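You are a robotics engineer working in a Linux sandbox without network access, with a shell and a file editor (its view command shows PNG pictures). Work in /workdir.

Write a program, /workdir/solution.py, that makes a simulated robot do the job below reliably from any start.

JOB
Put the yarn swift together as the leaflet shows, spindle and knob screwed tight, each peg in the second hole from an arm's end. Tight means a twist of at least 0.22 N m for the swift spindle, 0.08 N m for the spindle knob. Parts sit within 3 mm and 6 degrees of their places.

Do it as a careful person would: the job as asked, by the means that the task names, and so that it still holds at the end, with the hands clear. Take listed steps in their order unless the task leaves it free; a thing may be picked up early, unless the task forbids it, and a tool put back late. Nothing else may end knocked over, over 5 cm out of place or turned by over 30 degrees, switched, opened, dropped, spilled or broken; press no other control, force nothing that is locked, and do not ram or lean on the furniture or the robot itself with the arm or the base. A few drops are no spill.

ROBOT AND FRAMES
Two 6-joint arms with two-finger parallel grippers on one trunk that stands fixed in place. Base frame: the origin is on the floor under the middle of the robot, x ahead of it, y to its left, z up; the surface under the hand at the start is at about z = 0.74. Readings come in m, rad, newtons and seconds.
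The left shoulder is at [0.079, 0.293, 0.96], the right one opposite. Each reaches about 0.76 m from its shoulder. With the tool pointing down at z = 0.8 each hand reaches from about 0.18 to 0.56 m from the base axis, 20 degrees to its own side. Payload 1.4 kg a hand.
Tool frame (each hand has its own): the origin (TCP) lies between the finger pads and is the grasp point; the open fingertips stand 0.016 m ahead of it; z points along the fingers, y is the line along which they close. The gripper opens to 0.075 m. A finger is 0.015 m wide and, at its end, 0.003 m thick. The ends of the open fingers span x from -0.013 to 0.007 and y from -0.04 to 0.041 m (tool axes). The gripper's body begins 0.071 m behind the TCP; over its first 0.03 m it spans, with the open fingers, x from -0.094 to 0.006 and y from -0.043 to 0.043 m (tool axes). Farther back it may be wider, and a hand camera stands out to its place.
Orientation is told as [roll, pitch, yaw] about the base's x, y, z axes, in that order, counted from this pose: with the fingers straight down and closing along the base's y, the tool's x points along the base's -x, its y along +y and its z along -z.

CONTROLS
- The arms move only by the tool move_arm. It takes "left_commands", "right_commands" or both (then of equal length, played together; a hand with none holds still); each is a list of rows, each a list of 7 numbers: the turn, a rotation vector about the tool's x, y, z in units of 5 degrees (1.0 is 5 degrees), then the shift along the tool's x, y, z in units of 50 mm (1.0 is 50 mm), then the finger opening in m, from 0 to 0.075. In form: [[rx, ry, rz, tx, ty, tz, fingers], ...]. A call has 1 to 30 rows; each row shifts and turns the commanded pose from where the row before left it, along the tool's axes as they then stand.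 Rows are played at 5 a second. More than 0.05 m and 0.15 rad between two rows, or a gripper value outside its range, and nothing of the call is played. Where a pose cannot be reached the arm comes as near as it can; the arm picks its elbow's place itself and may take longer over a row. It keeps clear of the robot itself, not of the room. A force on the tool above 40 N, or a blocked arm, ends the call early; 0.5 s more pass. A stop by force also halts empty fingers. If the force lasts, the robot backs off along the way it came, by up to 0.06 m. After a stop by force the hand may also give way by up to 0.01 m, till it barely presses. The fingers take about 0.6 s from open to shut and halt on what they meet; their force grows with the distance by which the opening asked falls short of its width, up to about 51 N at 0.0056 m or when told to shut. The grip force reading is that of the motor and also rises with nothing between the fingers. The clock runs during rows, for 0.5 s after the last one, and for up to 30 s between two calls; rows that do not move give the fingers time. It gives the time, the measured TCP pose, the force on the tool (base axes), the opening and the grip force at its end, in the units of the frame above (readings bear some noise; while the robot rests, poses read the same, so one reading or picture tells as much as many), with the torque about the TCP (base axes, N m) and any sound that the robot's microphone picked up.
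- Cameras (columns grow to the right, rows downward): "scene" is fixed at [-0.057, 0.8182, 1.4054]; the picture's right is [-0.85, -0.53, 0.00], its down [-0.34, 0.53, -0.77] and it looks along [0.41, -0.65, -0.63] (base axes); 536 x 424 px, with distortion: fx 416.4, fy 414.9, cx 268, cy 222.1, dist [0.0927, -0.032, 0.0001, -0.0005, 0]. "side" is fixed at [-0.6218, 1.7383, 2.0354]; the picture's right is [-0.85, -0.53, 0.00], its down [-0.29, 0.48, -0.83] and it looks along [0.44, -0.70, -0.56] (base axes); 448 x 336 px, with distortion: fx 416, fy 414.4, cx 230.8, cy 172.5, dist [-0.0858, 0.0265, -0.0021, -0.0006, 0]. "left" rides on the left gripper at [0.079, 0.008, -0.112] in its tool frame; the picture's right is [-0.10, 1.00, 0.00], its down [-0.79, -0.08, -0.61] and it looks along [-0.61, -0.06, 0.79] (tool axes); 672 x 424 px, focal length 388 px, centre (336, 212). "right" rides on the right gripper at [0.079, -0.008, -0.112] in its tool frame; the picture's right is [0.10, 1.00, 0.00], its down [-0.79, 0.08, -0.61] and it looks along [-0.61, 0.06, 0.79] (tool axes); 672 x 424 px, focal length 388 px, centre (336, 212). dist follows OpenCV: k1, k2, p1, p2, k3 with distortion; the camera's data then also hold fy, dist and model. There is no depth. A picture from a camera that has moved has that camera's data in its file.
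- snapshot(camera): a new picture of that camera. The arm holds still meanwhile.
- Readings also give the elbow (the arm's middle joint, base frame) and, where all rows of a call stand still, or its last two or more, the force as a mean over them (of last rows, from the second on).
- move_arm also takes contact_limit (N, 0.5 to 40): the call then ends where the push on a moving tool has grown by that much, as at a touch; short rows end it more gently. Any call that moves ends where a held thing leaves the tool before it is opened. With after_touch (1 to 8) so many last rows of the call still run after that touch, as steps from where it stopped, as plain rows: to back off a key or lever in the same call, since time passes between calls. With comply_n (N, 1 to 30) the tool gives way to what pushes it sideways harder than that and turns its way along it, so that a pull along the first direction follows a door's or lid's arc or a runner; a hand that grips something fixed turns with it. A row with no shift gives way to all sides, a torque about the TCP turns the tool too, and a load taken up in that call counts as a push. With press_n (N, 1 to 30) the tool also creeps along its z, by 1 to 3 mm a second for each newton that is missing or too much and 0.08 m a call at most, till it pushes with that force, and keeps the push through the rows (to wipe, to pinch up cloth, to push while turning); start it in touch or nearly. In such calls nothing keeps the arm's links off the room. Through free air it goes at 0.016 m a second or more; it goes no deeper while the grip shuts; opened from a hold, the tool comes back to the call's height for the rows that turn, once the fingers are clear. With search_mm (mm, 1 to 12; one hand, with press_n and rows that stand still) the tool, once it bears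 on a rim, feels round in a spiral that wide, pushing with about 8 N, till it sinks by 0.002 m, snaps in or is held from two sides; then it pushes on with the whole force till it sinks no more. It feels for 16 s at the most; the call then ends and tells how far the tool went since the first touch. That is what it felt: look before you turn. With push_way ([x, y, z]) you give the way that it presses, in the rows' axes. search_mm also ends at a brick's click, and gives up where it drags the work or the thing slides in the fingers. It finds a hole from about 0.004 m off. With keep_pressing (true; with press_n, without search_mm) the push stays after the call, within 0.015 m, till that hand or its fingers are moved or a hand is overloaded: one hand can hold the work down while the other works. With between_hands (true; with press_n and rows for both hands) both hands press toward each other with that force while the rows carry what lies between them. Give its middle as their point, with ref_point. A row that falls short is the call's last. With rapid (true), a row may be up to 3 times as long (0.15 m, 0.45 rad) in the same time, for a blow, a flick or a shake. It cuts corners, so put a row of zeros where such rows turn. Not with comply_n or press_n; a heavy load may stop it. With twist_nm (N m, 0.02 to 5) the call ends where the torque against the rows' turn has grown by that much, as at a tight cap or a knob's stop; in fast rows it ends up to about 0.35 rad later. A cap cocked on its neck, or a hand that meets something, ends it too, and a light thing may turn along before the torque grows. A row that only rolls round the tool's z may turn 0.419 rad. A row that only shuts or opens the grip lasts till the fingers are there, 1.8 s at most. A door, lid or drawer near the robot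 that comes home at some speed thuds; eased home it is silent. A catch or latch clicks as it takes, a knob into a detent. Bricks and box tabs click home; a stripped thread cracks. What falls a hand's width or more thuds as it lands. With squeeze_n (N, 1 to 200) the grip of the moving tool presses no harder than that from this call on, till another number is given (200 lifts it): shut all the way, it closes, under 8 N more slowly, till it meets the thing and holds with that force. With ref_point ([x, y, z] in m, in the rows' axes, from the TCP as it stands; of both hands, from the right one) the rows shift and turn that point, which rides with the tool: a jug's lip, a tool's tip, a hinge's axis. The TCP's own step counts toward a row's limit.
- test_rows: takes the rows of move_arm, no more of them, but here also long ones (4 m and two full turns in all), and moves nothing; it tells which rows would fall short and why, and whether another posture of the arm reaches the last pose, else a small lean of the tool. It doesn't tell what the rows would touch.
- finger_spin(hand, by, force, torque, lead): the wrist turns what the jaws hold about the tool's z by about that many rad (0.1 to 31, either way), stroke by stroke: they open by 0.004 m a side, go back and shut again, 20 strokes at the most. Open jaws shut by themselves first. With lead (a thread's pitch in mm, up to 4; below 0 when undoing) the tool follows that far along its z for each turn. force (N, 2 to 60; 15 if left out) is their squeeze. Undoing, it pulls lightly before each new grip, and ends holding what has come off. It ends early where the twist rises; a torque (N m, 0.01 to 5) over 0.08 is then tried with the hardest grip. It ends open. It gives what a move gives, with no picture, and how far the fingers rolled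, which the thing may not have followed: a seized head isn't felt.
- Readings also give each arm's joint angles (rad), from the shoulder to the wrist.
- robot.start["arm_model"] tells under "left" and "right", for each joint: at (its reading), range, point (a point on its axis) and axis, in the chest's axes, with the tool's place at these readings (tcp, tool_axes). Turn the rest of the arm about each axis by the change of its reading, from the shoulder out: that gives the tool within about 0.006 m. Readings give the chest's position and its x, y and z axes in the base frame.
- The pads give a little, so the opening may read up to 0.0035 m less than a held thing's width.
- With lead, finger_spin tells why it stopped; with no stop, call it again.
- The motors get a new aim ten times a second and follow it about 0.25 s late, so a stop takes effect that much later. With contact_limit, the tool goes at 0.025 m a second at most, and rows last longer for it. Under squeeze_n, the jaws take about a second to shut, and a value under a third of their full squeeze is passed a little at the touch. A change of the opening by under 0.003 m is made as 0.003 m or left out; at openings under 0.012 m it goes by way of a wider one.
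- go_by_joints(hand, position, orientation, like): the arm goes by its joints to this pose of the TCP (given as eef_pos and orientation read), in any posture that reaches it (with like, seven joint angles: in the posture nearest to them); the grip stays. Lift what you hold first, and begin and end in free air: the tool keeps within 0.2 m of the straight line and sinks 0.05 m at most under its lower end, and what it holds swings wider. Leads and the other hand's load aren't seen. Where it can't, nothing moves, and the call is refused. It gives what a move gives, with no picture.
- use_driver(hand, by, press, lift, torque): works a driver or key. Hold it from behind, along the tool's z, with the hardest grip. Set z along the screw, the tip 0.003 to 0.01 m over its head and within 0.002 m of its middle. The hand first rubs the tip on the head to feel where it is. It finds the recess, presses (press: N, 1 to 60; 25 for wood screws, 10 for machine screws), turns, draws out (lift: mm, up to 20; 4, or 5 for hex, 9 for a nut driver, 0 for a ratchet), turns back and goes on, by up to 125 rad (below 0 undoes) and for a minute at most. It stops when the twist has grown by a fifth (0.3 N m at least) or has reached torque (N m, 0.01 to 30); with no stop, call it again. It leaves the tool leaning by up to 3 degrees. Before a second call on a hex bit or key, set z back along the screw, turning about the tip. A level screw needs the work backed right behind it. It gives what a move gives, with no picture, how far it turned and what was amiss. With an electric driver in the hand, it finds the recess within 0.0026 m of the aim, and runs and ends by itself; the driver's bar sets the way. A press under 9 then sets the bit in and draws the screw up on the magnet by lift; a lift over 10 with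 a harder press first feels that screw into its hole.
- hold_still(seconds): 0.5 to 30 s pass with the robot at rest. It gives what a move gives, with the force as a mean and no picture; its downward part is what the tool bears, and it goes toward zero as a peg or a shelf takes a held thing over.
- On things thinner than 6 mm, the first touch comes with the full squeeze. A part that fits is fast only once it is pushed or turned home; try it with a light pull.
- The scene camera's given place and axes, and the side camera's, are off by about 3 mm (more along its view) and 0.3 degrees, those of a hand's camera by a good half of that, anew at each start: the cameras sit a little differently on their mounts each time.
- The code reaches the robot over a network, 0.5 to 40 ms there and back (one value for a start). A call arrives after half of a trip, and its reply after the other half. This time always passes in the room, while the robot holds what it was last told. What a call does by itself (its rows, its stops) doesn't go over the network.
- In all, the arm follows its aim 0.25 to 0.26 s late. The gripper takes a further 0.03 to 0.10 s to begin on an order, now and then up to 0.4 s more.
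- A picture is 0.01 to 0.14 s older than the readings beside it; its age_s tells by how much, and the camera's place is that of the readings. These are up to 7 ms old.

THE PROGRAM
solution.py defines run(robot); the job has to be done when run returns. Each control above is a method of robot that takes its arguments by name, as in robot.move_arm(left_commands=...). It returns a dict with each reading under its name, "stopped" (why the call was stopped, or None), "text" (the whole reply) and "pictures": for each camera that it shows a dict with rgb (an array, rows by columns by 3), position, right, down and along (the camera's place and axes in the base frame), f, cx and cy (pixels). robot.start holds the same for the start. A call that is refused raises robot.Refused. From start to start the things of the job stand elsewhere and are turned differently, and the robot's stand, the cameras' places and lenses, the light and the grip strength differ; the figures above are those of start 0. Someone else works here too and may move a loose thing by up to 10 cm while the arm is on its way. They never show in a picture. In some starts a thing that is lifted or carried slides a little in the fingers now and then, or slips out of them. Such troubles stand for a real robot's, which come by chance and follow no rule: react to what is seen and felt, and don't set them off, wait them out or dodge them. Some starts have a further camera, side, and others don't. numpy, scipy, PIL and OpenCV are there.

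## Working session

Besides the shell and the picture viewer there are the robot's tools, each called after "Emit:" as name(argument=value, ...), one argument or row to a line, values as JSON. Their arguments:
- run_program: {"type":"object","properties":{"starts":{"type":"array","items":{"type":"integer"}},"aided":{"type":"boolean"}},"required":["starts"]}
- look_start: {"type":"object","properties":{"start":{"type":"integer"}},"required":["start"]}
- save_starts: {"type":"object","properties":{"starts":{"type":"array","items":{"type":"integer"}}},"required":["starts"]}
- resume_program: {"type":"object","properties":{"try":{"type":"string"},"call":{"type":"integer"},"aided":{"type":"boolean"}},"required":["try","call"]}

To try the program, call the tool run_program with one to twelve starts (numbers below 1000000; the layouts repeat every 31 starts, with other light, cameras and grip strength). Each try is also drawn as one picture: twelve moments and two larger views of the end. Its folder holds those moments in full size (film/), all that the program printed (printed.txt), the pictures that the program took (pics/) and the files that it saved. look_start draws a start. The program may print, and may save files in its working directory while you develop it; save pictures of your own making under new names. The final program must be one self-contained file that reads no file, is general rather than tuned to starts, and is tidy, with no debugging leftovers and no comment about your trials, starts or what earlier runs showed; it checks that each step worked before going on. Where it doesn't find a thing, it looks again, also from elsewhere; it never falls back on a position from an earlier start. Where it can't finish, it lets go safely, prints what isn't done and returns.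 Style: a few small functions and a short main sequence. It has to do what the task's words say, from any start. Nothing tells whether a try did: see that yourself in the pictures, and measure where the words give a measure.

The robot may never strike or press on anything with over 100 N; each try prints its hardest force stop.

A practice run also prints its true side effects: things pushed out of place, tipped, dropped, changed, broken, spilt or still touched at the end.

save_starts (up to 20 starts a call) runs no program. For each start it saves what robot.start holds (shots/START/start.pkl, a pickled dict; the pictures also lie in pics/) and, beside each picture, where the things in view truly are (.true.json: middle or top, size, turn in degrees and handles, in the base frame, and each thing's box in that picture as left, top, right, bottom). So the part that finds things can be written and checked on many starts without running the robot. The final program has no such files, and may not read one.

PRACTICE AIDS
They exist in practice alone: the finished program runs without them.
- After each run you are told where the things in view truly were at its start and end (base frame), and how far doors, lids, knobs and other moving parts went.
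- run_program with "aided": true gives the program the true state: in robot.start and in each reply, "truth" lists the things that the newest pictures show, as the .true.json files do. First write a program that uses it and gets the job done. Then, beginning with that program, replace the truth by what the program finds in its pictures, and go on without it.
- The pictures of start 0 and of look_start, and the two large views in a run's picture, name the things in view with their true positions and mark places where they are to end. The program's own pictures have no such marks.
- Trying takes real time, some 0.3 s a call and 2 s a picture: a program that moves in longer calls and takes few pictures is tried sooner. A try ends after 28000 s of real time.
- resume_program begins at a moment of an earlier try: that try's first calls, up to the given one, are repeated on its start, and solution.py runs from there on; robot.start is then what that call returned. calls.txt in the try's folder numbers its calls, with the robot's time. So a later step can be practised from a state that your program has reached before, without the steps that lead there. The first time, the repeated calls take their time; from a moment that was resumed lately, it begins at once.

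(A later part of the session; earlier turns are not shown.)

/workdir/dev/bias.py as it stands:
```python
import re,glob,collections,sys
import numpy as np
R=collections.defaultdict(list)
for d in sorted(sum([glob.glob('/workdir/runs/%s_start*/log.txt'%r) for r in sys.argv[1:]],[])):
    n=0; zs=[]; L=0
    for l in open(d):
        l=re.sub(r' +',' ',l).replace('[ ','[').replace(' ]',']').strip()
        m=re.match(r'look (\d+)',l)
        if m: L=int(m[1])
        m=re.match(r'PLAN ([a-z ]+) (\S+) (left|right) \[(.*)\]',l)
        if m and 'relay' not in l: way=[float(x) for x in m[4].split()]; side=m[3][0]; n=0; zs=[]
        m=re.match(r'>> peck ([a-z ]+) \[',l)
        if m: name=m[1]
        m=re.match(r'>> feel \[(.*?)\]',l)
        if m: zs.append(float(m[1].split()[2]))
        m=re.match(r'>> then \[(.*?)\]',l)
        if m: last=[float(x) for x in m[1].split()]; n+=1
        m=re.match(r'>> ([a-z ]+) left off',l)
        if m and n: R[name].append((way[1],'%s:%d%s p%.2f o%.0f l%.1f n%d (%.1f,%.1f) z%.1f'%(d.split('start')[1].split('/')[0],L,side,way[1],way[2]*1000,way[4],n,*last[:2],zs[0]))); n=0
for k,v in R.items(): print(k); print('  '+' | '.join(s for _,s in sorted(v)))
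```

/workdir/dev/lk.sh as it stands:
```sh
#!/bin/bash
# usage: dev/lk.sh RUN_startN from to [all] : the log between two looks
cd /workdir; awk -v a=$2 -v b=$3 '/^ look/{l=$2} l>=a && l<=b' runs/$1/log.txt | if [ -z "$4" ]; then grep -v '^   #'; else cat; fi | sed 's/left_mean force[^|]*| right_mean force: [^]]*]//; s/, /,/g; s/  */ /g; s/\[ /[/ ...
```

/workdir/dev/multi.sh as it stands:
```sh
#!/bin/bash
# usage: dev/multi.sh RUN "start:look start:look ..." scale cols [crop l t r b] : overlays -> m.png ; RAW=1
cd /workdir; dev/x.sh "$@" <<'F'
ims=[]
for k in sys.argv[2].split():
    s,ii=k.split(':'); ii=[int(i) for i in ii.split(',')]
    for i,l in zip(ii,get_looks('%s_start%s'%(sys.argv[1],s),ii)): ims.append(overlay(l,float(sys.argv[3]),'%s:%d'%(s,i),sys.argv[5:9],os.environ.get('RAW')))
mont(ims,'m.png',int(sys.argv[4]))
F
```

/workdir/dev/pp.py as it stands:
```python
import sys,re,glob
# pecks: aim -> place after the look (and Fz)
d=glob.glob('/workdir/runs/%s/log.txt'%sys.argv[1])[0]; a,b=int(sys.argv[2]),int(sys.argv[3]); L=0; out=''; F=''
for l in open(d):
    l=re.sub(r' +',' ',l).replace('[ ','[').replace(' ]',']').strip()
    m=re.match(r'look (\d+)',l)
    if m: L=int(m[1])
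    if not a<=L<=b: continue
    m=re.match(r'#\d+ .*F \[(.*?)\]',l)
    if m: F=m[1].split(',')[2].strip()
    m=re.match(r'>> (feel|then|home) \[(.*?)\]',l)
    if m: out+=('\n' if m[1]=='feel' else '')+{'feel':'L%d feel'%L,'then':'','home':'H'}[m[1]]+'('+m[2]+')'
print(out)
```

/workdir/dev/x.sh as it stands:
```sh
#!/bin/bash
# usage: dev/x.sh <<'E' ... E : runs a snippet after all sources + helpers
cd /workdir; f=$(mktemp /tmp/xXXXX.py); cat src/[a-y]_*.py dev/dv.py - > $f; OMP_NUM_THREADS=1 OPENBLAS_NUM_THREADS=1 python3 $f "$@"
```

View /workdir/m.png

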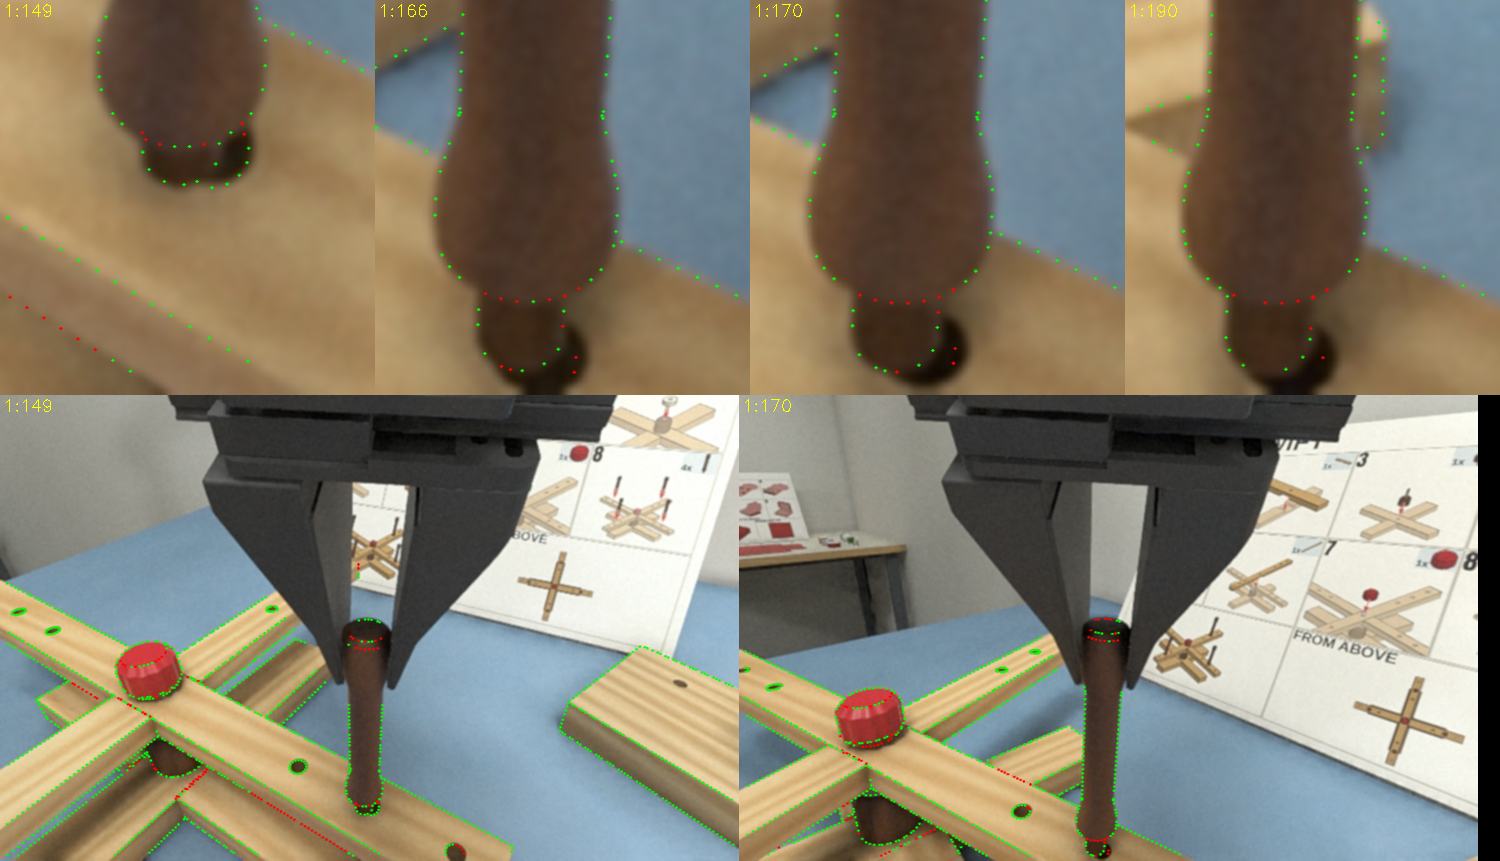

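```bash
cd /workdir && cat > dev/pegs.py <<'E'
import sys,re,glob,numpy as np
# per peg attempt: feel and pecks, with the heights after each press
for d in sorted(g for r in sys.argv[1:] for g in glob.glob('/workdir/runs/%s*/log.txt'%r)):
    out=None;L=0
    for l in open(d):
        l=re.sub(r' +',' ',l).replace('[ ','[').replace(' ]',']').strip()
        m=re.match(r'look (\d+)',l)
        if m: L=int(m[1])
        m=re.match(r'PLAN peg \S+ (\w)\w+ \[\S+ (\S+) \S+ (\S+)',l)
        if m:
            if out: print(out)
            out='%s:%d %s p%s%s'%(d.split('/')[-2].split('start')[1],L,m[1],m[2],'n' if m[3]=='0.012' else '')
        if out is None: continue
        f=lambda s:[float(x) for x in s.split()]
        m=re.match(r'>> (feel|then|home) \[(.*?)\]',l)
        if m:
            p=f(m[2]); out+={'feel':' F%.0f'%p[2],'then':' (%.1f,%.1f,%.0f)'%tuple(p),'home':'h%.0f'%p[2]}[m[1]]
        if l.startswith('TROUBLE'): out+=' <%s>'%l[-12:]
    if out: print(out)
E
python3 dev/pegs.py 025 | cut -c1-260
```

```text
1:142 r p0.3 F2 (-1.1,1.9,-0)h-0h-0h-1h1h1 (-3.7,0.6,1)h2 (-0.0,1.5,2)h2h2h2h2h2 (-0.1,1.5,2)h2 (-0.8,-0.1,2)h2 (-0.8,-0.2,2)h2 (-2.3,-0.5,2)h2 (-0.0,1.1,2)h3 (-2.1,2.5,3)h3 (-1.1,1.3,2)h3 F3 (1.6,2.5,1)h1 (0.4,-0.3,1)h1 (-1.7,-0.7,1)h2 (-1.1,-0.9,2)h2 (-0.8,-
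1:196 r p0.3 F0 (0.0,4.3,-1)h-0h-0h-1h-1h-2 (-2.3,2.5,-1)h-1h-1h-1h-1h-2 (0.3,-1.0,-3)h-4h-4h-5h-7h-9 <as it should>
1:222 r p0.3 F1 (-2.0,3.9,-0)h0h0h0h0h0 (-0.3,3.4,1)h1h1h1h0h0 (-0.6,-0.3,-6)h-13h-13h-13
1:245 r p0.75 F-0 (1.4,3.5,-0)h-0 (-0.2,4.1,-0) (-0.8,3.0,-0)h-0 (-0.5,2.9,-0) (-1.6,1.1,-0) (-2.4,0.5,0) <t fell short> <the peg down> <the peg down> <the peg down> <the peg down> <the peg down> <the peg down> <the peg down> <the peg down> <the peg down> <the
10:117 r p0.3 F-3 F-2 (-2.0,2.3,-3)h-4h-3h-2h-2h-0 (-1.0,0.2,-3)h-12
10:133 r p0.6 F0 (1.4,4.9,0)h0 (0.9,1.5,0)h0 (1.2,0.9,0)h0h-9h-12
10:148 r p0.6 F2 (3.0,-0.6,0)h0 (10.7,-0.3,-0) (7.8,-1.4,0) (6.1,-1.8,1) (5.9,-1.7,0) (3.6,-0.5,0)h0 (0.8,-1.8,-12)h-12
10:168 r p0.3 F-0 (-2.5,1.1,-1)h-1h-0h-1h-1h-1 (-1.3,2.0,-0)h-0h-1h-1h-1h-1 (-0.8,2.4,-1)h-1h-1h-1h-1h-1 (-2.4,1.5,-1)h-1h-1h-1h-1h-1 (-1.1,1.0,-1)h-1h-1h-1h-1h-1 (0.4,0.1,-1)h-1h-1h-1h-2h-2 (0.3,0.7,-1)h-1h-1h-2h-2h-2 (-2.4,1.9,-1)h-1h-1h-1h-2h-2 (-2.6,-0.1,-
11:109 r p0.3 F1 (0.3,4.9,0)h1 (2.1,0.5,1)h1 (1.9,0.6,1)h1 (-1.3,-0.1,-11)h-12
11:124 r p0.3 F1 (-0.3,-0.3,-14)h-13
11:133 l p0.75 F2 (1.2,3.3,1)h1 (-0.5,2.3,2)h2 (-1.3,0.8,2)h2 (-3.0,-1.8,-8)h-12
11:148 l p0.9 F0 (-0.6,4.9,-0)h-0h-0h0h0h0 (1.6,1.1,0)h-0h-0h-0h-0h0 (-0.2,1.8,-0)h-0h-14
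112:117 r p0.3 F-1 (-1.5,-0.4,-14)h-8 (-0.3,-1.0,-5)h-7h-10h-13h-14 (0.7,-0.7,-3)h-5h-15h-14 (-0.8,-0.4,-4)h-6h-12h-12 (-0.8,-0.2,-4)h-7h-18h-13 (-1.2,1.7,-3)h-6h-13h-14 (0.3,-0.1,-14)h-15 (0.1,1.0,-2) (-1.9,1.7,-5)h-7h-10h-15h-14 (-0.9,-1.0,-2) F1 (-2.9,0.1,2
112:180 r p0.6 F-0 (3.4,1.3,-0)h0 (2.9,0.1,0)h0 (1.1,0.8,0)h1h-13
112:194 r p0.9 F1 (3.2,4.4,0) (4.8,3.5,0)h0 (4.7,2.3,0)h0 (4.2,1.1,-0) (2.9,1.6,-0)h-13
112:212 r p0.6 F1 (-4.9,0.4,1)h-1h-3h-3h-2h-2 (-4.1,0.3,2)h3h2h3h4h5 (-1.4,3.6,4)h4h4h4h5h5 (-2.1,3.8,3)h3h2h3h3h3 (-1.4,3.2,3)
12:132 r p0.3 F1 (-1.1,2.7,-0)h0h-12
12:142 r p0.3 F0 (-1.2,2.0,-0)h0h-0h-0h-0h-0 (1.4,1.1,-0)h-0 (0.6,0.3,-14)h-14
12:159 l p0.75 F0 (1.2,3.2,-0)h-0 (-2.5,-1.4,-11)h-12
12:170 r p0.9 F0 (0.2,0.0,-14)h-14
13:111 r p0.6 F0 (-1.3,4.2,-0)h-0 (-0.5,3.5,-0)h0 (-2.2,3.5,-0)h-0 (-1.0,2.6,0)h0 (0.6,1.8,0)h0 (0.3,0.5,-8)h-13
13:130 l p0.6 F1 (0.3,2.7,-0)h-0h0h-0h-1h-1 (1.9,2.0,0)h-0h-0h-0h-13
13:148 l p0.75 F-8 F1 (-3.3,-2.0,-11)h-12
13:158 r p0.9 F-0 (-0.1,2.6,0) (-0.3,0.3,0) (-1.2,0.3,-0)h-0 (-1.9,-0.3,0) (-0.2,0.6,-0)h-0 <t fell short>
13:173 l p0.9 F-1 (-2.6,2.1,-1)h-1h-1h-1h-2h-2 (-3.8,3.6,-0)h-1h-1h-1h-1h-1 (-3.9,4.3,0)h-1h-1h-1h-1h-1 (-2.5,4.3,0)h-0h-1h-1h-1h-1 (-1.6,5.9,0) (-0.8,5.2,0)h0h0h-0h-1h-1 (-3.1,4.8,-0)h-0h-0h-1h-1h-1 (-2.1,4.6,0)h0h-0h-1h-1h-1 (-2.7,4.9,0)h0h-0h-0h-0h-0 (-2.5,
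18:123 r p0.3 F0 (-0.9,1.9,0)h3h1h1h1h1 (-0.1,2.2,0)h1h1h0h1h1 (-0.4,2.8,1)h1h1h1h1h1 (-0.8,1.8,2)h1 (-0.6,-0.8,-5)h-12
18:152 l p0.6 F0 (0.5,0.1,-1)h-8h-14
18:162 r p0.6 F1 (-1.5,-1.0,-9)h-12
18:171 l p0.6 F0 (1.5,-1.4,0)h0h0h0h0h1 (2.6,-1.3,1)h1h1h1h1h0 (4.0,-1.5,1)h0h1h0h0h0 (0.8,-1.0,-8)h-14
20:163 r p0.3 F-0 (-2.5,1.0,0)h0h1h0h-0h-0 (0.4,0.5,-0)h-13
20:178 r p0.3 F1 (-1.1,4.7,0)h1 (0.5,3.8,1)h1 (0.7,2.4,1)h1 (-1.3,-0.3,-11)h-12
20:193 l p0.6 F0 (1.1,-0.5,1)h1h1h1h1h0 (4.0,0.4,2)h1h1h0h0h0 (3.3,0.4,1)h1h1h0h0h0 (-0.6,0.1,-9)h-13
20:220 r p0.6 F2 (1.4,3.9,0)h1 (-0.4,3.8,1)h1 (-1.0,2.3,1)h1 <t fell short> <the peg down> <the peg down> <the peg down> <the peg down> <the peg down> <the peg down> <the peg down> <the peg down> <the peg down> <the peg down> <the peg down> <the peg down> <the
27:109 r p0.6 F-8 F0 (-0.3,3.9,-0) (0.0,2.5,-0)h-0 (-0.5,1.0,-0)h-0 (-0.2,0.1,-9)h-14
27:124 l p0.6 F1 (0.8,1.3,-0)h0 (0.9,2.1,0)h1h0h1h0h0 (-0.2,-0.3,-7)h-13
27:141 l p0.75 F1 (0.3,1.8,1)h2 (-1.5,-1.3,-10)h-12
27:152 r p0.9 F-0 (-1.3,3.5,0)h0 (0.3,4.4,-0)h-1 (-0.4,3.9,-0)h-0 (-1.1,1.0,-0) (-0.2,-1.6,-0)h-0 <t fell short>
27:169 r p-0.6 F0 (-0.9,-1.8,-13)h-13h-13h-12h-13h-13 (-1.6,-1.7,-13)h-13h-13 <t fell short>
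27:186 r p-0.5 F-11 F-13 F-12 F-12 <g to rest on> <measured one> <where it was> <'t be turned> <'t be turned>
3:106 r p0.3 F1 (-2.6,0.4,-0)h-1h-14
3:116 r p0.6 F2 (1.3,2.8,1)h1 (1.4,0.4,1)h2h1h1h1 <t fell short> F1 (3.7,5.4,1) (3.5,1.3,1)h1 (-0.1,0.9,-11)h-12
3:138 l p0.75 F2 (2.1,2.7,1)h1 (-0.2,2.3,2)h2 (-0.6,2.2,2)h2 (-3.0,-1.3,-9)h-12
3:153 r p0.9 F0 (2.7,3.3,-0) (-1.2,-1.5,-13)h-13
5:105 l p0.3 F1 (-1.3,0.3,-3)h-9h-13
5:115 l p0.6 F1 (2.2,1.7,-0)h-0h-0h-0h-1h-1 (0.7,-0.3,-9)h-14
5:130 l p0.6 F1 (0.7,-3.4,0)h0h0h-0h-0h-0 (0.9,-1.7,0)h-0h-0h-0h-0h-0 (1.7,-0.3,-6)h-14
5:151 l p0.6 F0 (0.1,1.5,0)h0h0h0h0h0 (2.1,2.2,1)h0h0h0h0h1 (1.6,0.6,0)h0h-0h-0h-0h0 (1.4,1.4,0)h0h0h0h1h1 (1.6,1.4,1)h1h1h1h1h1 (1.3,2.3,1)h1h1h1 <t fell short> F-0 (1.7,3.7,-0)h0h0h0h1h1 (3.0,2.9,1)h1h1h1h1h1 (0.4,-0.4,-12)h-13
7:182 r p0.3 F0 (0.8,3.9,-0)h-9h-13
7:192 r p0.3 F-0 (-0.9,0.5,-0)h-0h0h-0h-1h-1 (1.6,0.0,-11)h-15
7:207 r p0.75 F-0 (1.7,3.8,-0)h-14h-14h-14h-14h-14
7:220 r p0.9 F1 (3.0,5.0,0) (-0.0,1.8,0)h0 (0.5,0.2,-8)h-10h-11h-12
```

```bash
cd /workdir && for a in "7 74 160" "20 73 142" "10 73 96" "1 26 57"; do set -- $a; echo "== $1"; grep -n 'PLAN upper arm\|PLAN spindle' runs/025_start$1/log.txt | cut -c1-90; python3 dev/pp.py 025_start$1 $2 $3 | cut -c1-330; done; python3 dev/bias.py 025 | sed -n 8p | tr '|' '\n'
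```

```text
== 7
82:PLAN spindle inf None None
101:PLAN spindle 3.4 left [ 3.14  0.8  -0.01  0.03  0.  ]
394:PLAN upper arm 1.7 left [3.14 0.45 0.04 0.03 0.  ]
675:PLAN upper arm 1.4 left [3.14 0.3  0.04 0.03 0.  ]

L79 feel(-1.1 7.2 -0.5)(2.7 1.3 0.1)(1.8 0.3 -0.7)(0.7 0.4 -0.4)(-0.7 0.6 0.)(0.6 -2.1 0.3)(-1.1 0.1 0.)(-0.1 -0.2 -0.1)(0.4 -0.1 -0.4)(2.4 -1.6 0.7)(1.3 -0.4 -0.9)H(0.8 0.4 -4.5)H(0.6 0.1 -9.2)H(0.6 0.1 -11.4)H(0.3 -0.5 -11.1)H(-0.2 -0.8 -11.)
L97 feel(0.5 5. 0.4)(5. 1.4 0.)(3.9 1.2 0.2)(2.7 0.4 0.1)(-2.3 -0.1 -0.1)(2.1 -0.7 0.1)(0. -1.3 0.2)(2.5 -1. -0.)(0.1 -0.8 -0.1)(2.9 -1.3 0.)(-0.7 -0.1 0.1)
L110 feel(-0.8 6.5 -0.3)(5.8 0.7 0.2)(5. 0.2 -0.1)(1.4 1.8 -0.2)(-1.7 -0. -0.)(-2.9 1.2 -0.1)(3.6 -1.2 0.1)(-1.8 0.3 -0.)(-1.5 -0.4 0.)(-3.7 0.2 -0.1)(-2.4 1.2 0.)
L123 feel(0.2 7.1 -0.2)(1.8 2.6 0.2)(0.6 2. -0.)(-1.6 -1.1 -0.2)(1.9 -0.8 0.1)(3.6 -0.7 0.)(-0.5 2.1 0.1)(-3. 1.3 0.2)(-2.9 -0.3 -0.2)(-0.5 0.3 0.4)(0.8 0.6 -0.)
L136 feel(-0.4 6.6 -0.1)(3.6 1.6 -0.2)(4. 0.5 0.3)(-2.7 0. -0.2)(-3.2 -0.6 0.1)(1.5 -1. 0.2)(5.7 -1.1 0.)(2.8 0.9 0.)(-0.7 -1. 0.)(-5.1 -0. 0.)(-3.6 1.6 0.2)
L154 feel(0.3 7.2 0.2)(2. 1. 0.1)(0.8 0.5 -1.4)H(0.3 0.4 -5.3)H(0.7 -0.3 -11.4)H(-0.1 0. -19.2)
== 20
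92:PLAN spindle inf None None
113:PLAN spindle 3.2 left [ 3.14  0.7  -0.01  0.03  0.  ]
405:PLAN upper arm 1.8 left [3.14 0.3  0.04 0.03 0.  ]

L78 feel(0.9 7.2 -0.4)(1. 0.9 0.1)(0.5 1. -0.2)(0.2 0.5 -0.1)(1.7 0.1 -0.2)(-0.2 -1.1 -0.1)(-0.9 -0. -0.2)(3.5 -2. 0.4)(1.4 -0.1 -0.3)(0.9 0.1 -1.3)(2.6 -0.2 -0.3)
L91 feel(-0.1 5.2 -0.5)(-0.2 1.6 0.2)(-1.4 1. -0.3)(1.4 -1.6 -0.)(-2.8 -0.6 -0.2)(2.7 -0.8 -0.)(3.9 0.2 0.)(-1.5 -0.5 -0.2)(0.9 0.1 -1.)H(0.6 -0. -6.4)H(0.7 -0. -12.)H(1.2 -0.4 -12.9)H(1.1 -0.2 -12.8)H(1. 0.5 -12.8)(1.7 1.5 -0.5)(3.4 2. 0.)
L109 feel(-0.5 6.4 -0.3)(0.4 -0.4 -0.5)(3.1 -0.1 0.2)(-2.1 0.9 -0.)(1.2 1.6 -1.)(4.8 1.2 0.3)(3.2 1.6 0.2)(-0.7 -3.2 -0.1)(-1.9 -1.6 0.1)(0. -0.3 -0.5)(-2.3 0.9 0.1)
L122 feel(0.8 7.5 -0.1)(0.9 0.4 -1.)(2.4 -1.3 0.4)(1.5 -1.6 0.2)(2.4 -0.2 0.)(-3.3 0.1 -0.1)(4.7 -0.4 -0.1)(0.4 -2.1 0.1)(2.1 -0.5 -0.)(0.9 1.3 -1.8)H(0.9 0.5 -4.7)H(1. 0.2 -12.1)H(1.1 0.6 -12.5)H(0.9 0. -12.)H(0.9 0.5 -12.3)(0.5 0.7 -2.9)H(0.4 1.1 -8.8)H(0.9 0.4 -11.8)H(0.9 0.5 -11.7)H(-0.3 0.7 -18.4)
== 10
80:PLAN spindle 5.1 left [ 3.14  0.6  -0.01  0.03  0.4 ]
93:PLAN spindle 7.2 left [3.14 0.3  0.03 0.01 0.4 ]
112:PLAN spindle 3.5 left [ 3.14  0.7  -0.01  0.03  0.  ]
408:PLAN upper arm 2.0 left [3.14 0.6  0.04 0.03 0.  ]

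L78 feel(0.6 8.2 -0.8)(2.4 0.3 0.1)(1.3 0.6 -0.)(0.7 0.5 -0.7)(0.3 -0.1 -0.8)(-0.8 -0.1 0.1)(0.3 -1.6 0.2)(-0.1 0.5 -0.4)(1.7 -2.5 1.)(2.6 -0. 0.2)(1.7 1. 0.2)
L91 feel(0.1 6.4 -0.2)(1.6 0.9 -1.8)H(0.2 -1. -4.6)H(-0.5 0.3 -12.7)H(-1.2 0.3 -18.9)
== 1
104:PLAN spindle inf None None
122:PLAN spindle 4.2 left [ 0.   -0.7  -0.01  0.03  0.  ]
486:PLAN upper arm 1.9 left [0.   0.6  0.04 0.03 0.  ]

L36 feel(2.2 4.9 0.2)(0.9 -0.6 0.)(1.1 -0.4 -0.1)(0.2 -1.1 0.1)(-0.5 -0.2 0.1)(-1.5 1. 0.)(-2.2 0.9 -0.1)(0.9 1.2 -0.1)(2. -0.2 -0.1)(-0.5 -1.7 0.)(-1.5 -0.6 -0.)
L49 feel(0.4 5.1 -0.2)(-1.3 0.2 0.1)(3.2 1. -0.3)(-1.5 -0.8 0.1)(-2.9 0.4 -0.)(3.3 1. -0.2)(3.2 -0.6 -3.8)H(3.9 -1.2 -10.3)
  112:94l p0.30 o40 l0.0 n2 (1.1,0.2) z-0.5 
 18:99l p0.30 o40 l0.0 n2 (0.1,-0.1) z-0.5 
 20:142l p0.30 o40 l0.0 n40 (0.5,0.7) z-0.4 
 27:88l p0.30 o40 l0.0 n3 (0.7,0.2) z-0.3 
 3:83l p0.30 o40 l0.0 n3 (0.2,-0.0) z-0.2 
 5:82l p0.30 o40 l0.0 n2 (1.1,-0.2) z-0.3 
 7:160l p0.30 o40 l0.0 n2 (0.8,0.5) z0.2 
 11:86l p0.45 o40 l0.0 n3 (0.6,-0.7) z-0.5 
 12:106l p0.45 o40 l0.0 n2 (1.1,0.3) z-1.3 
 10:96l p0.60 o40 l0.0 n11 (1.6,0.9) z-0.8 
 13:88r p0.60 o-70 l0.0 n2 (1.0,2.9) z-4.8 
 1:116l p0.60 o40 l0.0 n5 (-1.7,-0.2) z0.0
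```

```bash
cd /workdir && dev/tr.sh 025_start7 76 100 "upper arm" "lower arm" | cut -c1-130; W=140 dev/lk.sh 025_start7 79 84 all;  dev/multi.sh 025 "7:77,85 20:77,85" 1.1 2
```

```text
76 est [-155.  -298.   -45.9] tilt 1.6 true [-157. -298.  -46.] tilt 178 basetilt 0/0.1 dyaw -22.0/-22.3
77 est [  4.1 -28.5  37.2] tilt 0.4 true [  3. -29.  38.] tilt 180 basetilt 0/0.0 dyaw -1.0/-0.8
78 est [-1.5  1.5 21.1] tilt 0.7 true [-3.  1. 21.] tilt 179 basetilt 0/0.3 dyaw 1.0/0.6
79 est [-2.8  6.7 19.8] tilt 0.4 true [-4.  7. 20.] tilt 180 basetilt 0/0.5 dyaw 0.0/0.0
80 est [ 2.3  1.9 20.4] tilt 0.7 true [ 1.  3. 20.] tilt 179 basetilt 0/0.7 dyaw 0.0/0.4
81 est [ 1.7  0.7 19.6] tilt 0.8 true [ 0.  1. 20.] tilt 179 basetilt 0/0.7 dyaw 0.0/0.1
82 est [ 0.5  0.6 19.9] tilt 1.2 true [ 0.  1. 20.] tilt 179 basetilt 0/1.0 dyaw 0.0/-0.1
83 est [-0.8  0.4 20.3] tilt 1.1 true [-2.  0. 20.] tilt 179 basetilt 0/1.0 dyaw 0.0/-0.3
84 est [ 1.1 -1.9 20.6] tilt 1.2 true [ 0. -1. 20.] tilt 179 basetilt 0/1.1 dyaw 0.0/0.3
85 est [-1.1 -0.1 20.3] tilt 1.1 true [-2.  0. 20.] tilt 179 basetilt 0/1.1 dyaw 0.0/0.1
86 est [-0.  -0.2 20.2] tilt 1.0 true [-1.  0. 20.] tilt 179 basetilt 0/1.0 dyaw 0.0/-0.3
87 est [ 0.4  0.  19.9] tilt 0.9 true [ 0.  0. 20.] tilt 179 basetilt 0/1.1 dyaw 0.0/-0.2
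88 est [ 2.7 -0.9 21. ] tilt 1.2 true [ 2.  0. 20.] tilt 179 basetilt 0/1.2 dyaw 0.0/-0.0
89 est [ 1.4 -0.1 19.4] tilt 0.9 true [ 0. -1. 19.] tilt 179 basetilt 0/1.0 dyaw 0.0/-0.0
90 est [ 0.7  0.6 15.8] tilt 1.0 true [ 0.  0. 15.] tilt 179 basetilt 0/1.5 dyaw 0.0/-0.4
91 est [ 0.5  0.2 11.1] tilt 1.6 true [ 1.  1. 10.] tilt 179 basetilt 0/1.9 dyaw 0.0/-0.0
92 est [0.5 0.3 8.9] tilt 1.6 true [1. 0. 8.] tilt 178 basetilt 1/2.5 dyaw 0.0/-0.3
93 est [ 0.4 -0.4  9.2] tilt 2.1 true [1. 0. 8.] tilt 178 basetilt 1/2.9 dyaw 0.0/-0.2
94 est [ 0.  -0.8  9.3] tilt 3.0 true [0. 0. 8.] tilt 177 basetilt 1/3.4 dyaw 0.0/-0.4
95 est [  1.4 -23.2  33.8] tilt 3.4 true [  0. -23.  33.] tilt 177 basetilt 0/1.4 dyaw 0.0/0.3
96 est [ 1.  -1.6 27.9] tilt 1.4 true [ 0. -2. 28.] tilt 179 basetilt 0/1.2 dyaw 0.0/0.1
97 est [-0.8  5.  20.7] tilt 1.1 true [-2.  5. 20.] tilt 179 basetilt 0/1.3 dyaw 0.0/-0.1
98 est [ 4.5  2.6 20.3] tilt 1.5 true [ 3.  2. 20.] tilt 179 basetilt 0/1.1 dyaw 0.0/-0.1
99 est [ 3.5  2.1 20.5] tilt 1.3 true [ 2.  2. 20.] tilt 179 basetilt 0/1.2 dyaw 0.0/0.2
100 est [ 2.5  1.  20.4] tilt 1.2 true [ 1.  1. 20.] tilt 179 basetilt 0/1.1 dyaw 0.0/-0.2
 look 79 left Larm Uarm Lfoot. spindle. knob ring. Ufoot.
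>> feel [-1.1 7.2 -0.5]
 #268 401.4s l 8r [0.4485,0.1305,0.8495] F [1.1,0.5,0.9] M [-0.02,0.09,0.03] g 0.0316 59 
>> peck upper arm [0.5 0.] [2.1 1.1 0.] [-0.2 0.1 -0.2]
 look 80 left Larm Uarm Lfoot. spindle. knob(-0,-1,0|0.7) ring. Ufoot.
>> then [2.7 1.3 0.1] 0.1
 #270 403.9s l 8r [0.4477,0.1289,0.8489] F [0.4,-0.3,1.3] M [0.0,-0.02,0.02] g 0.0316 59 
>> peck upper arm [0.5 0.] [1.6 0.2 -0.8] [-0.1 0.1 -0.2]
 look 81 left Larm Uarm Lfoot. spindle. knob ring. Ufoot.
>> then [1.8 0.3 -0.7] -0.6
 #272 406.5s l 8r [0.4468,0.1285,0.8491] F [0.2,0.1,0.1] M [-0.02,-0.01,0.03] g 0.0316 59 
>> peck upper arm [0. 0.] [0.5 0.4 -0.4] [0. 0.3 0.2]
 look 82 left Larm Uarm Lfoot. spindle. knob ring. Ufoot.
>> then [0.7 0.4 -0.4] -0.8
 #274 409.0s l 8r [0.4459,0.1286,0.8492] F [1.3,-1.3,1.2] M [0.03,0.07,0.01] g 0.0316 59 
>> peck upper arm [-0.5 -0.2] [-0.4 0.7 0.1] [0.1 0. 0.1]
 look 83 left Larm Uarm Lfoot. spindle. knob ring. Ufoot.
>> then [-0.7 0.6 0.] -0.6
 #276 411.4s l 8r [0.4471,0.1262,0.8495] F [-0.7,0.8,0.6] M [0.01,0.01,0.02] g 0.0316 59 
>> peck upper arm [0. -0.5] [-0. -2.3 0.2] [0.2 0.2 -0.2]
 look 84 left Larm Uarm Lfoot. spindle. knob ring. Ufoot.
>> then [0.6 -2.1 0.3] -0.4
 #278 414.0s l 8r [0.4449,0.128,0.8494] F [0.5,-0.2,0.0] M [0.01,0.01,0.02] g 0.0316 58 
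>> peck upper arm [-0.2 -0.5] [-0.9 0.2 0.1] [-0.1 0.1 -0.2]
```

View /workdir/m.png

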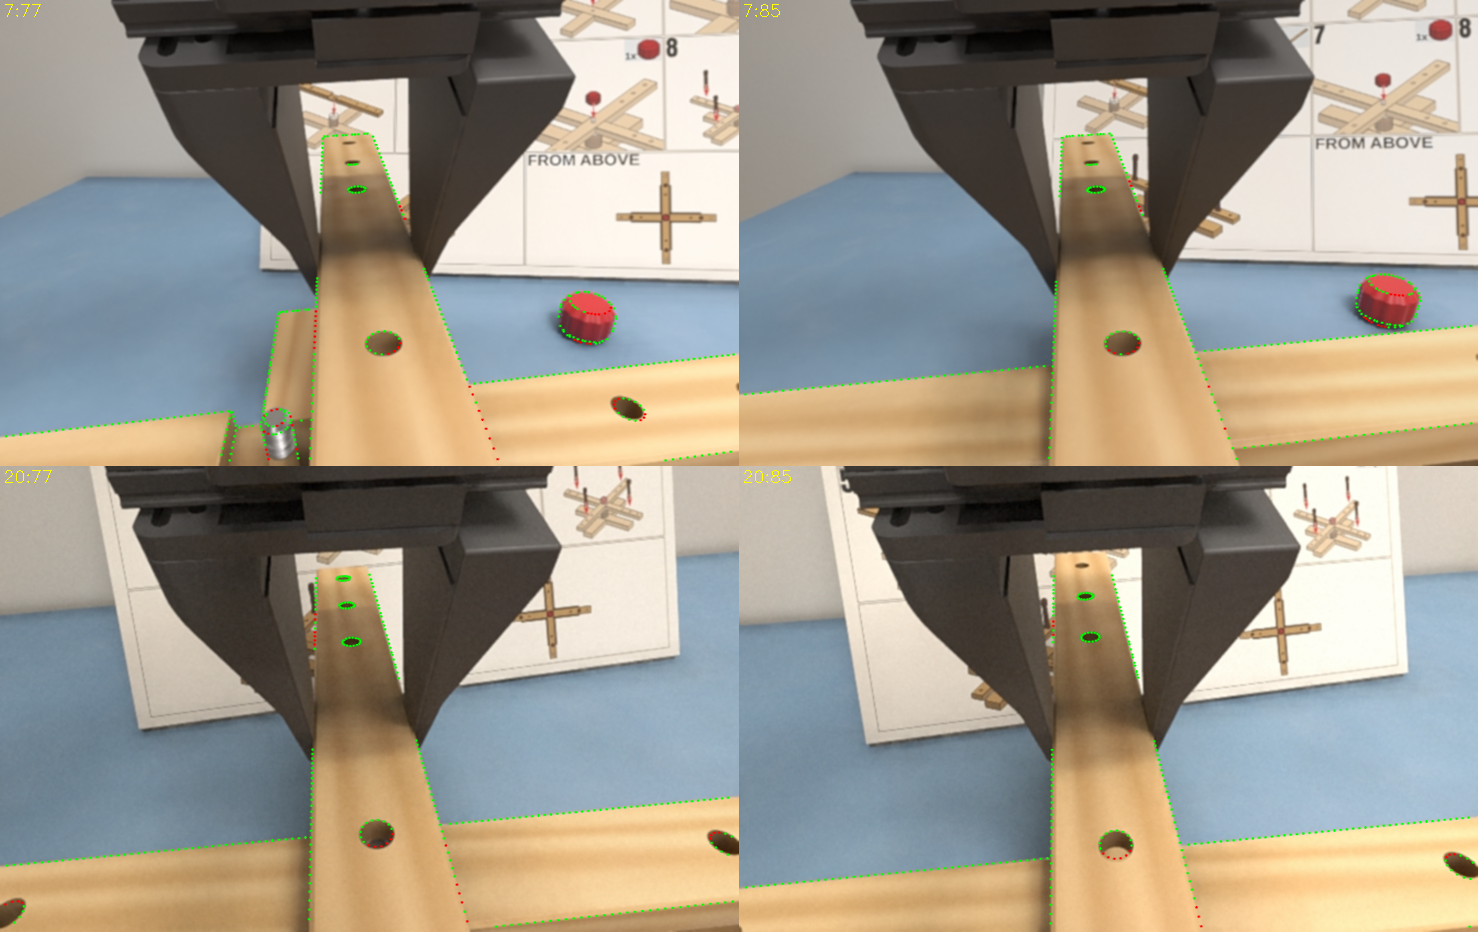

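```bash
cd /workdir && cat > dev/part.py <<'E'
import sys,re,glob
name=sys.argv[1]
for d in sorted(g for r in sys.argv[2:] for g in glob.glob('/workdir/runs/%s*/log.txt'%r)):
    out=None;L=0
    for l in open(d):
        l=re.sub(r' +',' ',l).replace('[ ','[').replace(' ]',']').strip()
        m=re.match(r'look (\d+)',l)
        if m: L=int(m[1])
        m=re.match(r'PLAN (.*?) [\d.]+ (\w)\w+ \[\S+ (\S+) (\S+)',l)
        if m or l.startswith('== checkpoint step'):
            if out: print(out)
            out='%s:%d %s p%s o%s'%(d.split('/')[-2].replace('_start','/'),L,m[2],m[3],m[4]) if m and m[1]==name else None
        if out is None: continue
        f=lambda s:[float(x) for x in s.split()]
        m=re.match(r'>> (feel|then|home) \[(.*?)\]',l)
        if m:
            p=tuple(f(m[2])); out+={'feel':' F','then':' (%.1f,%.1f,%.1f)'%p,'home':'h[%.1f,%.1f,%.0f]'%p}[m[1]]
        if l.startswith('TROUBLE'): out+=' <%s>'%l[-12:]
    if out: print(out)
E
python3 dev/part.py "upper arm" 024 025 | grep -v '025/7:\|025/20:' | cut -c1-250; grep -n "ARM\b.*=\|def bar" -A6 src/b_shapes.py | head -50
```

```text
024/0:86 l p0.3 o-0.07 F (0.2,0.8,-1.9)h[-0.3,1.0,-7]h[0.5,0.7,-17]h[0.6,0.6,-20]
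024/1:155 l p0.6 o0.04 F (-1.3,2.7,-0.3) (-1.5,0.3,-0.1) (0.3,0.9,-0.1) (-0.2,-0.3,-0.1) (0.5,-0.3,-1.3)h[-0.3,-0.6,-6]h[-0.4,-0.1,-15]h[-0.7,0.1,-19]
024/12:99 l p0.45 o0.04 F (1.9,1.0,-0.1) (0.4,0.6,-0.1) (0.6,-0.5,-0.8)h[0.6,0.8,-6]h[0.1,0.8,-11]h[-0.7,0.7,-19]
024/14:87 r p0.15 o-0.04 <where it was>
024/14:89 r p0.15 o-0.07 F (3.0,1.5,-0.3) (1.8,0.2,-0.5) (1.0,-0.2,-0.7) (0.5,-0.1,-0.6) (-0.0,-0.3,-0.7)h[-0.3,-0.8,-6]h[-0.7,-1.0,-12]h[-0.4,-0.6,-20]
024/16:84 l p0.45 o0.04 F (-2.3,0.6,-0.4) (-0.1,0.2,-0.6) (0.9,0.2,-2.1)h[0.8,0.2,-8]h[0.0,0.4,-11]h[-0.0,0.0,-11]
024/17:72 l p0.15 o0.04 F (1.0,0.3,-1.7)h[0.6,0.3,-6]h[0.3,0.1,-12]h[0.4,0.0,-12]
024/2:68 l p0.3 o0.04 F (-1.1,2.6,-0.9)h[-1.3,1.3,-2] (0.8,0.9,-1.5)h[0.9,0.3,-2] (-0.7,-0.4,-1.8)h[-0.2,-0.9,-2] (-0.1,0.5,-1.5)h[-0.3,-0.5,-1] (-0.3,0.5,-1.2)h[0.1,0.3,-1] (0.6,-0.8,-1.2)h[2.3,-3.9,-2] (1.4,-1.1,-1.6)h[1.4,-2.4,-2] (-1.5,-1.2,-1.2)
024/4:101 l p0.45 o0.04 F (-0.6,1.5,-0.4) (-0.2,0.7,-0.2) (-0.4,0.4,-0.4) (0.7,-1.2,-0.4) (1.4,-0.5,-1.4)h[1.2,-0.6,-5]h[1.1,-0.1,-12]h[1.6,-0.7,-13]
024/7:73 l p0.45 o0.04 F (2.1,0.9,-0.2) (0.7,0.7,-0.1) (-0.4,-0.8,-0.1) (-0.7,0.0,-0.4) (0.4,-0.7,-0.6) (-2.5,1.2,0.1) (0.1,-0.0,-0.3) (-1.2,-0.5,0.1) (0.4,-1.1,0.1) (-0.5,0.9,0.1) F (4.7,0.2,0.3) (2.7,0.5,0.1) (-1.9,0.5,-0.0) (1.3,-1.3,0.1) (-0.5,0.
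024/9:86 l p0.3 o0.04 F (-0.7,-0.3,-0.2) (-0.1,-0.1,-0.3) (0.8,0.2,-3.6)h[0.9,-0.0,-9]h[1.1,-0.3,-12]h[0.9,-0.1,-12] <as it should>
024/9:100 l p0.3 o0.04 F (0.4,1.4,-0.3) (0.4,1.2,-0.3) (-0.1,-0.3,-0.4) (1.1,0.2,-4.1)h[0.7,0.1,-10]h[0.6,0.2,-20]
025/1:95 l p0.6 o0.04 F (-2.4,1.5,-0.1) (0.6,-0.3,-0.8)h[0.1,-0.4,-6]h[-0.0,0.0,-11]h[-0.2,0.1,-11]h[-0.6,-0.0,-11]h[-0.5,-0.1,-11] (3.8,0.4,1.7)h[3.9,0.4,2] (0.6,-0.7,1.8)h[0.9,-0.7,2] (-1.7,-0.2,-3.4)h[-0.9,-0.2,-9]h[-0.9,-0.2,-18]
025/10:72 l p0.6 o0.04 F (2.4,0.3,0.1) (1.3,0.6,-0.0) (0.7,0.5,-0.7) (0.3,-0.1,-0.8) (-0.8,-0.1,0.1) (0.3,-1.6,0.2) (-0.1,0.5,-0.4) (1.7,-2.5,1.0) (2.6,-0.0,0.2) (1.7,1.0,0.2) F (1.6,0.9,-1.8)h[0.2,-1.0,-5]h[-0.5,0.3,-13]h[-1.2,0.3,-19]
025/11:73 l p0.45 o0.04 F (1.8,0.7,0.1) (-0.0,0.8,-0.1) (0.6,-0.7,-1.5)h[0.2,-1.0,-6]h[-0.6,-0.4,-13]h[-0.9,-0.7,-19]
025/112:82 l p0.3 o0.04 F (2.0,0.6,0.2) (1.1,0.2,-1.3)h[0.0,0.4,-6]h[-0.1,0.1,-11]h[-0.6,0.1,-19]
025/12:92 l p0.45 o0.04 F (3.0,0.9,-0.1) (1.1,0.3,-0.7)h[0.5,0.1,-4]h[-0.4,0.3,-11]h[-0.3,0.3,-11]h[-0.5,0.2,-11]h[-1.3,0.8,-18]
025/13:74 r p0.6 o-0.07 F F (10.4,0.4,3.6) (1.0,2.9,-0.1)h[-2.5,1.8,2]h[-1.1,0.5,-10]h[-0.8,0.4,-12]h[-0.1,0.5,-20]
025/18:87 l p0.3 o0.04 F (0.8,0.9,-0.2) (0.1,-0.1,-4.6)h[-0.2,-0.0,-11]h[-0.8,-0.2,-12]h[-0.5,0.0,-20]
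025/27:75 l p0.3 o0.04 F (2.1,0.2,0.1) (0.4,0.4,-0.4) (0.7,0.2,-1.6)h[0.3,-0.5,-5]h[0.2,-0.2,-12]h[-0.3,-0.0,-19]
025/3:70 l p0.3 o0.04 F (1.1,1.5,0.1) (1.2,0.2,-0.7) (0.2,-0.0,-1.4)h[0.2,0.4,-6]h[0.6,0.3,-14]h[-0.2,0.2,-19]
025/5:69 l p0.3 o0.04 F (2.1,1.3,-0.1) (1.1,-0.2,-1.1)h[0.6,-0.0,-5]h[0.5,-0.1,-12]h[0.6,-0.0,-12]h[-0.1,0.2,-20]
87:def bar(length, width, height, notch_up, floor, pads, holes):
88-    """A bar with a half-lap notch whose floor is at that z. It stands on pads."""
89-    l, w, h, n = length / 2, width / 2, height / 2, width / 2 + 0.00035
90-    low = pads + 0.001 - h
91-    if notch_up:
92-        outline = [(-l, low), (l, low), (l, h), (n, h), (n, floor), (-n, floor), (-n, h), (-l, h)]
93-    else:
--
112:LOWER_ARM = bar(0.4, 0.032, 0.016, True, 0, 0, ARM_HOLES)
113:UPPER_ARM = bar(0.4, 0.032, 0.016, False, 0, 0, ARM_HOLES)
114:ANY_FOOT, ANY_ARM = without_notch(UPPER_FOOT), without_notch(UPPER_ARM)
115-RING = Shape().lathe([(0.01485, -0.005), (0.01535, 0.005)]).hole(0, 0, 0.005, 0.004, 1)
116-KNOB = Shape().lathe([(0.011, -0.0115), (0.0155, -0.0063), (0.0155, 0.007), (0.012, 0.0118)], 0.001)
117-KNOB.hole(0, 0, -0.0115, 0.004, -1)
118-SPINDLE = Shape().lathe([(0.003, -0.045), (0.0039, -0.044), (0.0039, -0.025), (0.017, -0.025), (0.017, 0.0012),
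119-                         (0.0143, 0.0067), (0.0039, 0.0067), (0.0039, 0.0436), (0.0027, 0.045)], 0.0012)
120-PEG = Shape().lathe([(0.003, -0.049), (0.00375, -0.048), (0.00375, -0.035), (0.0078, -0.035), (0.0078, -0.0313),
```

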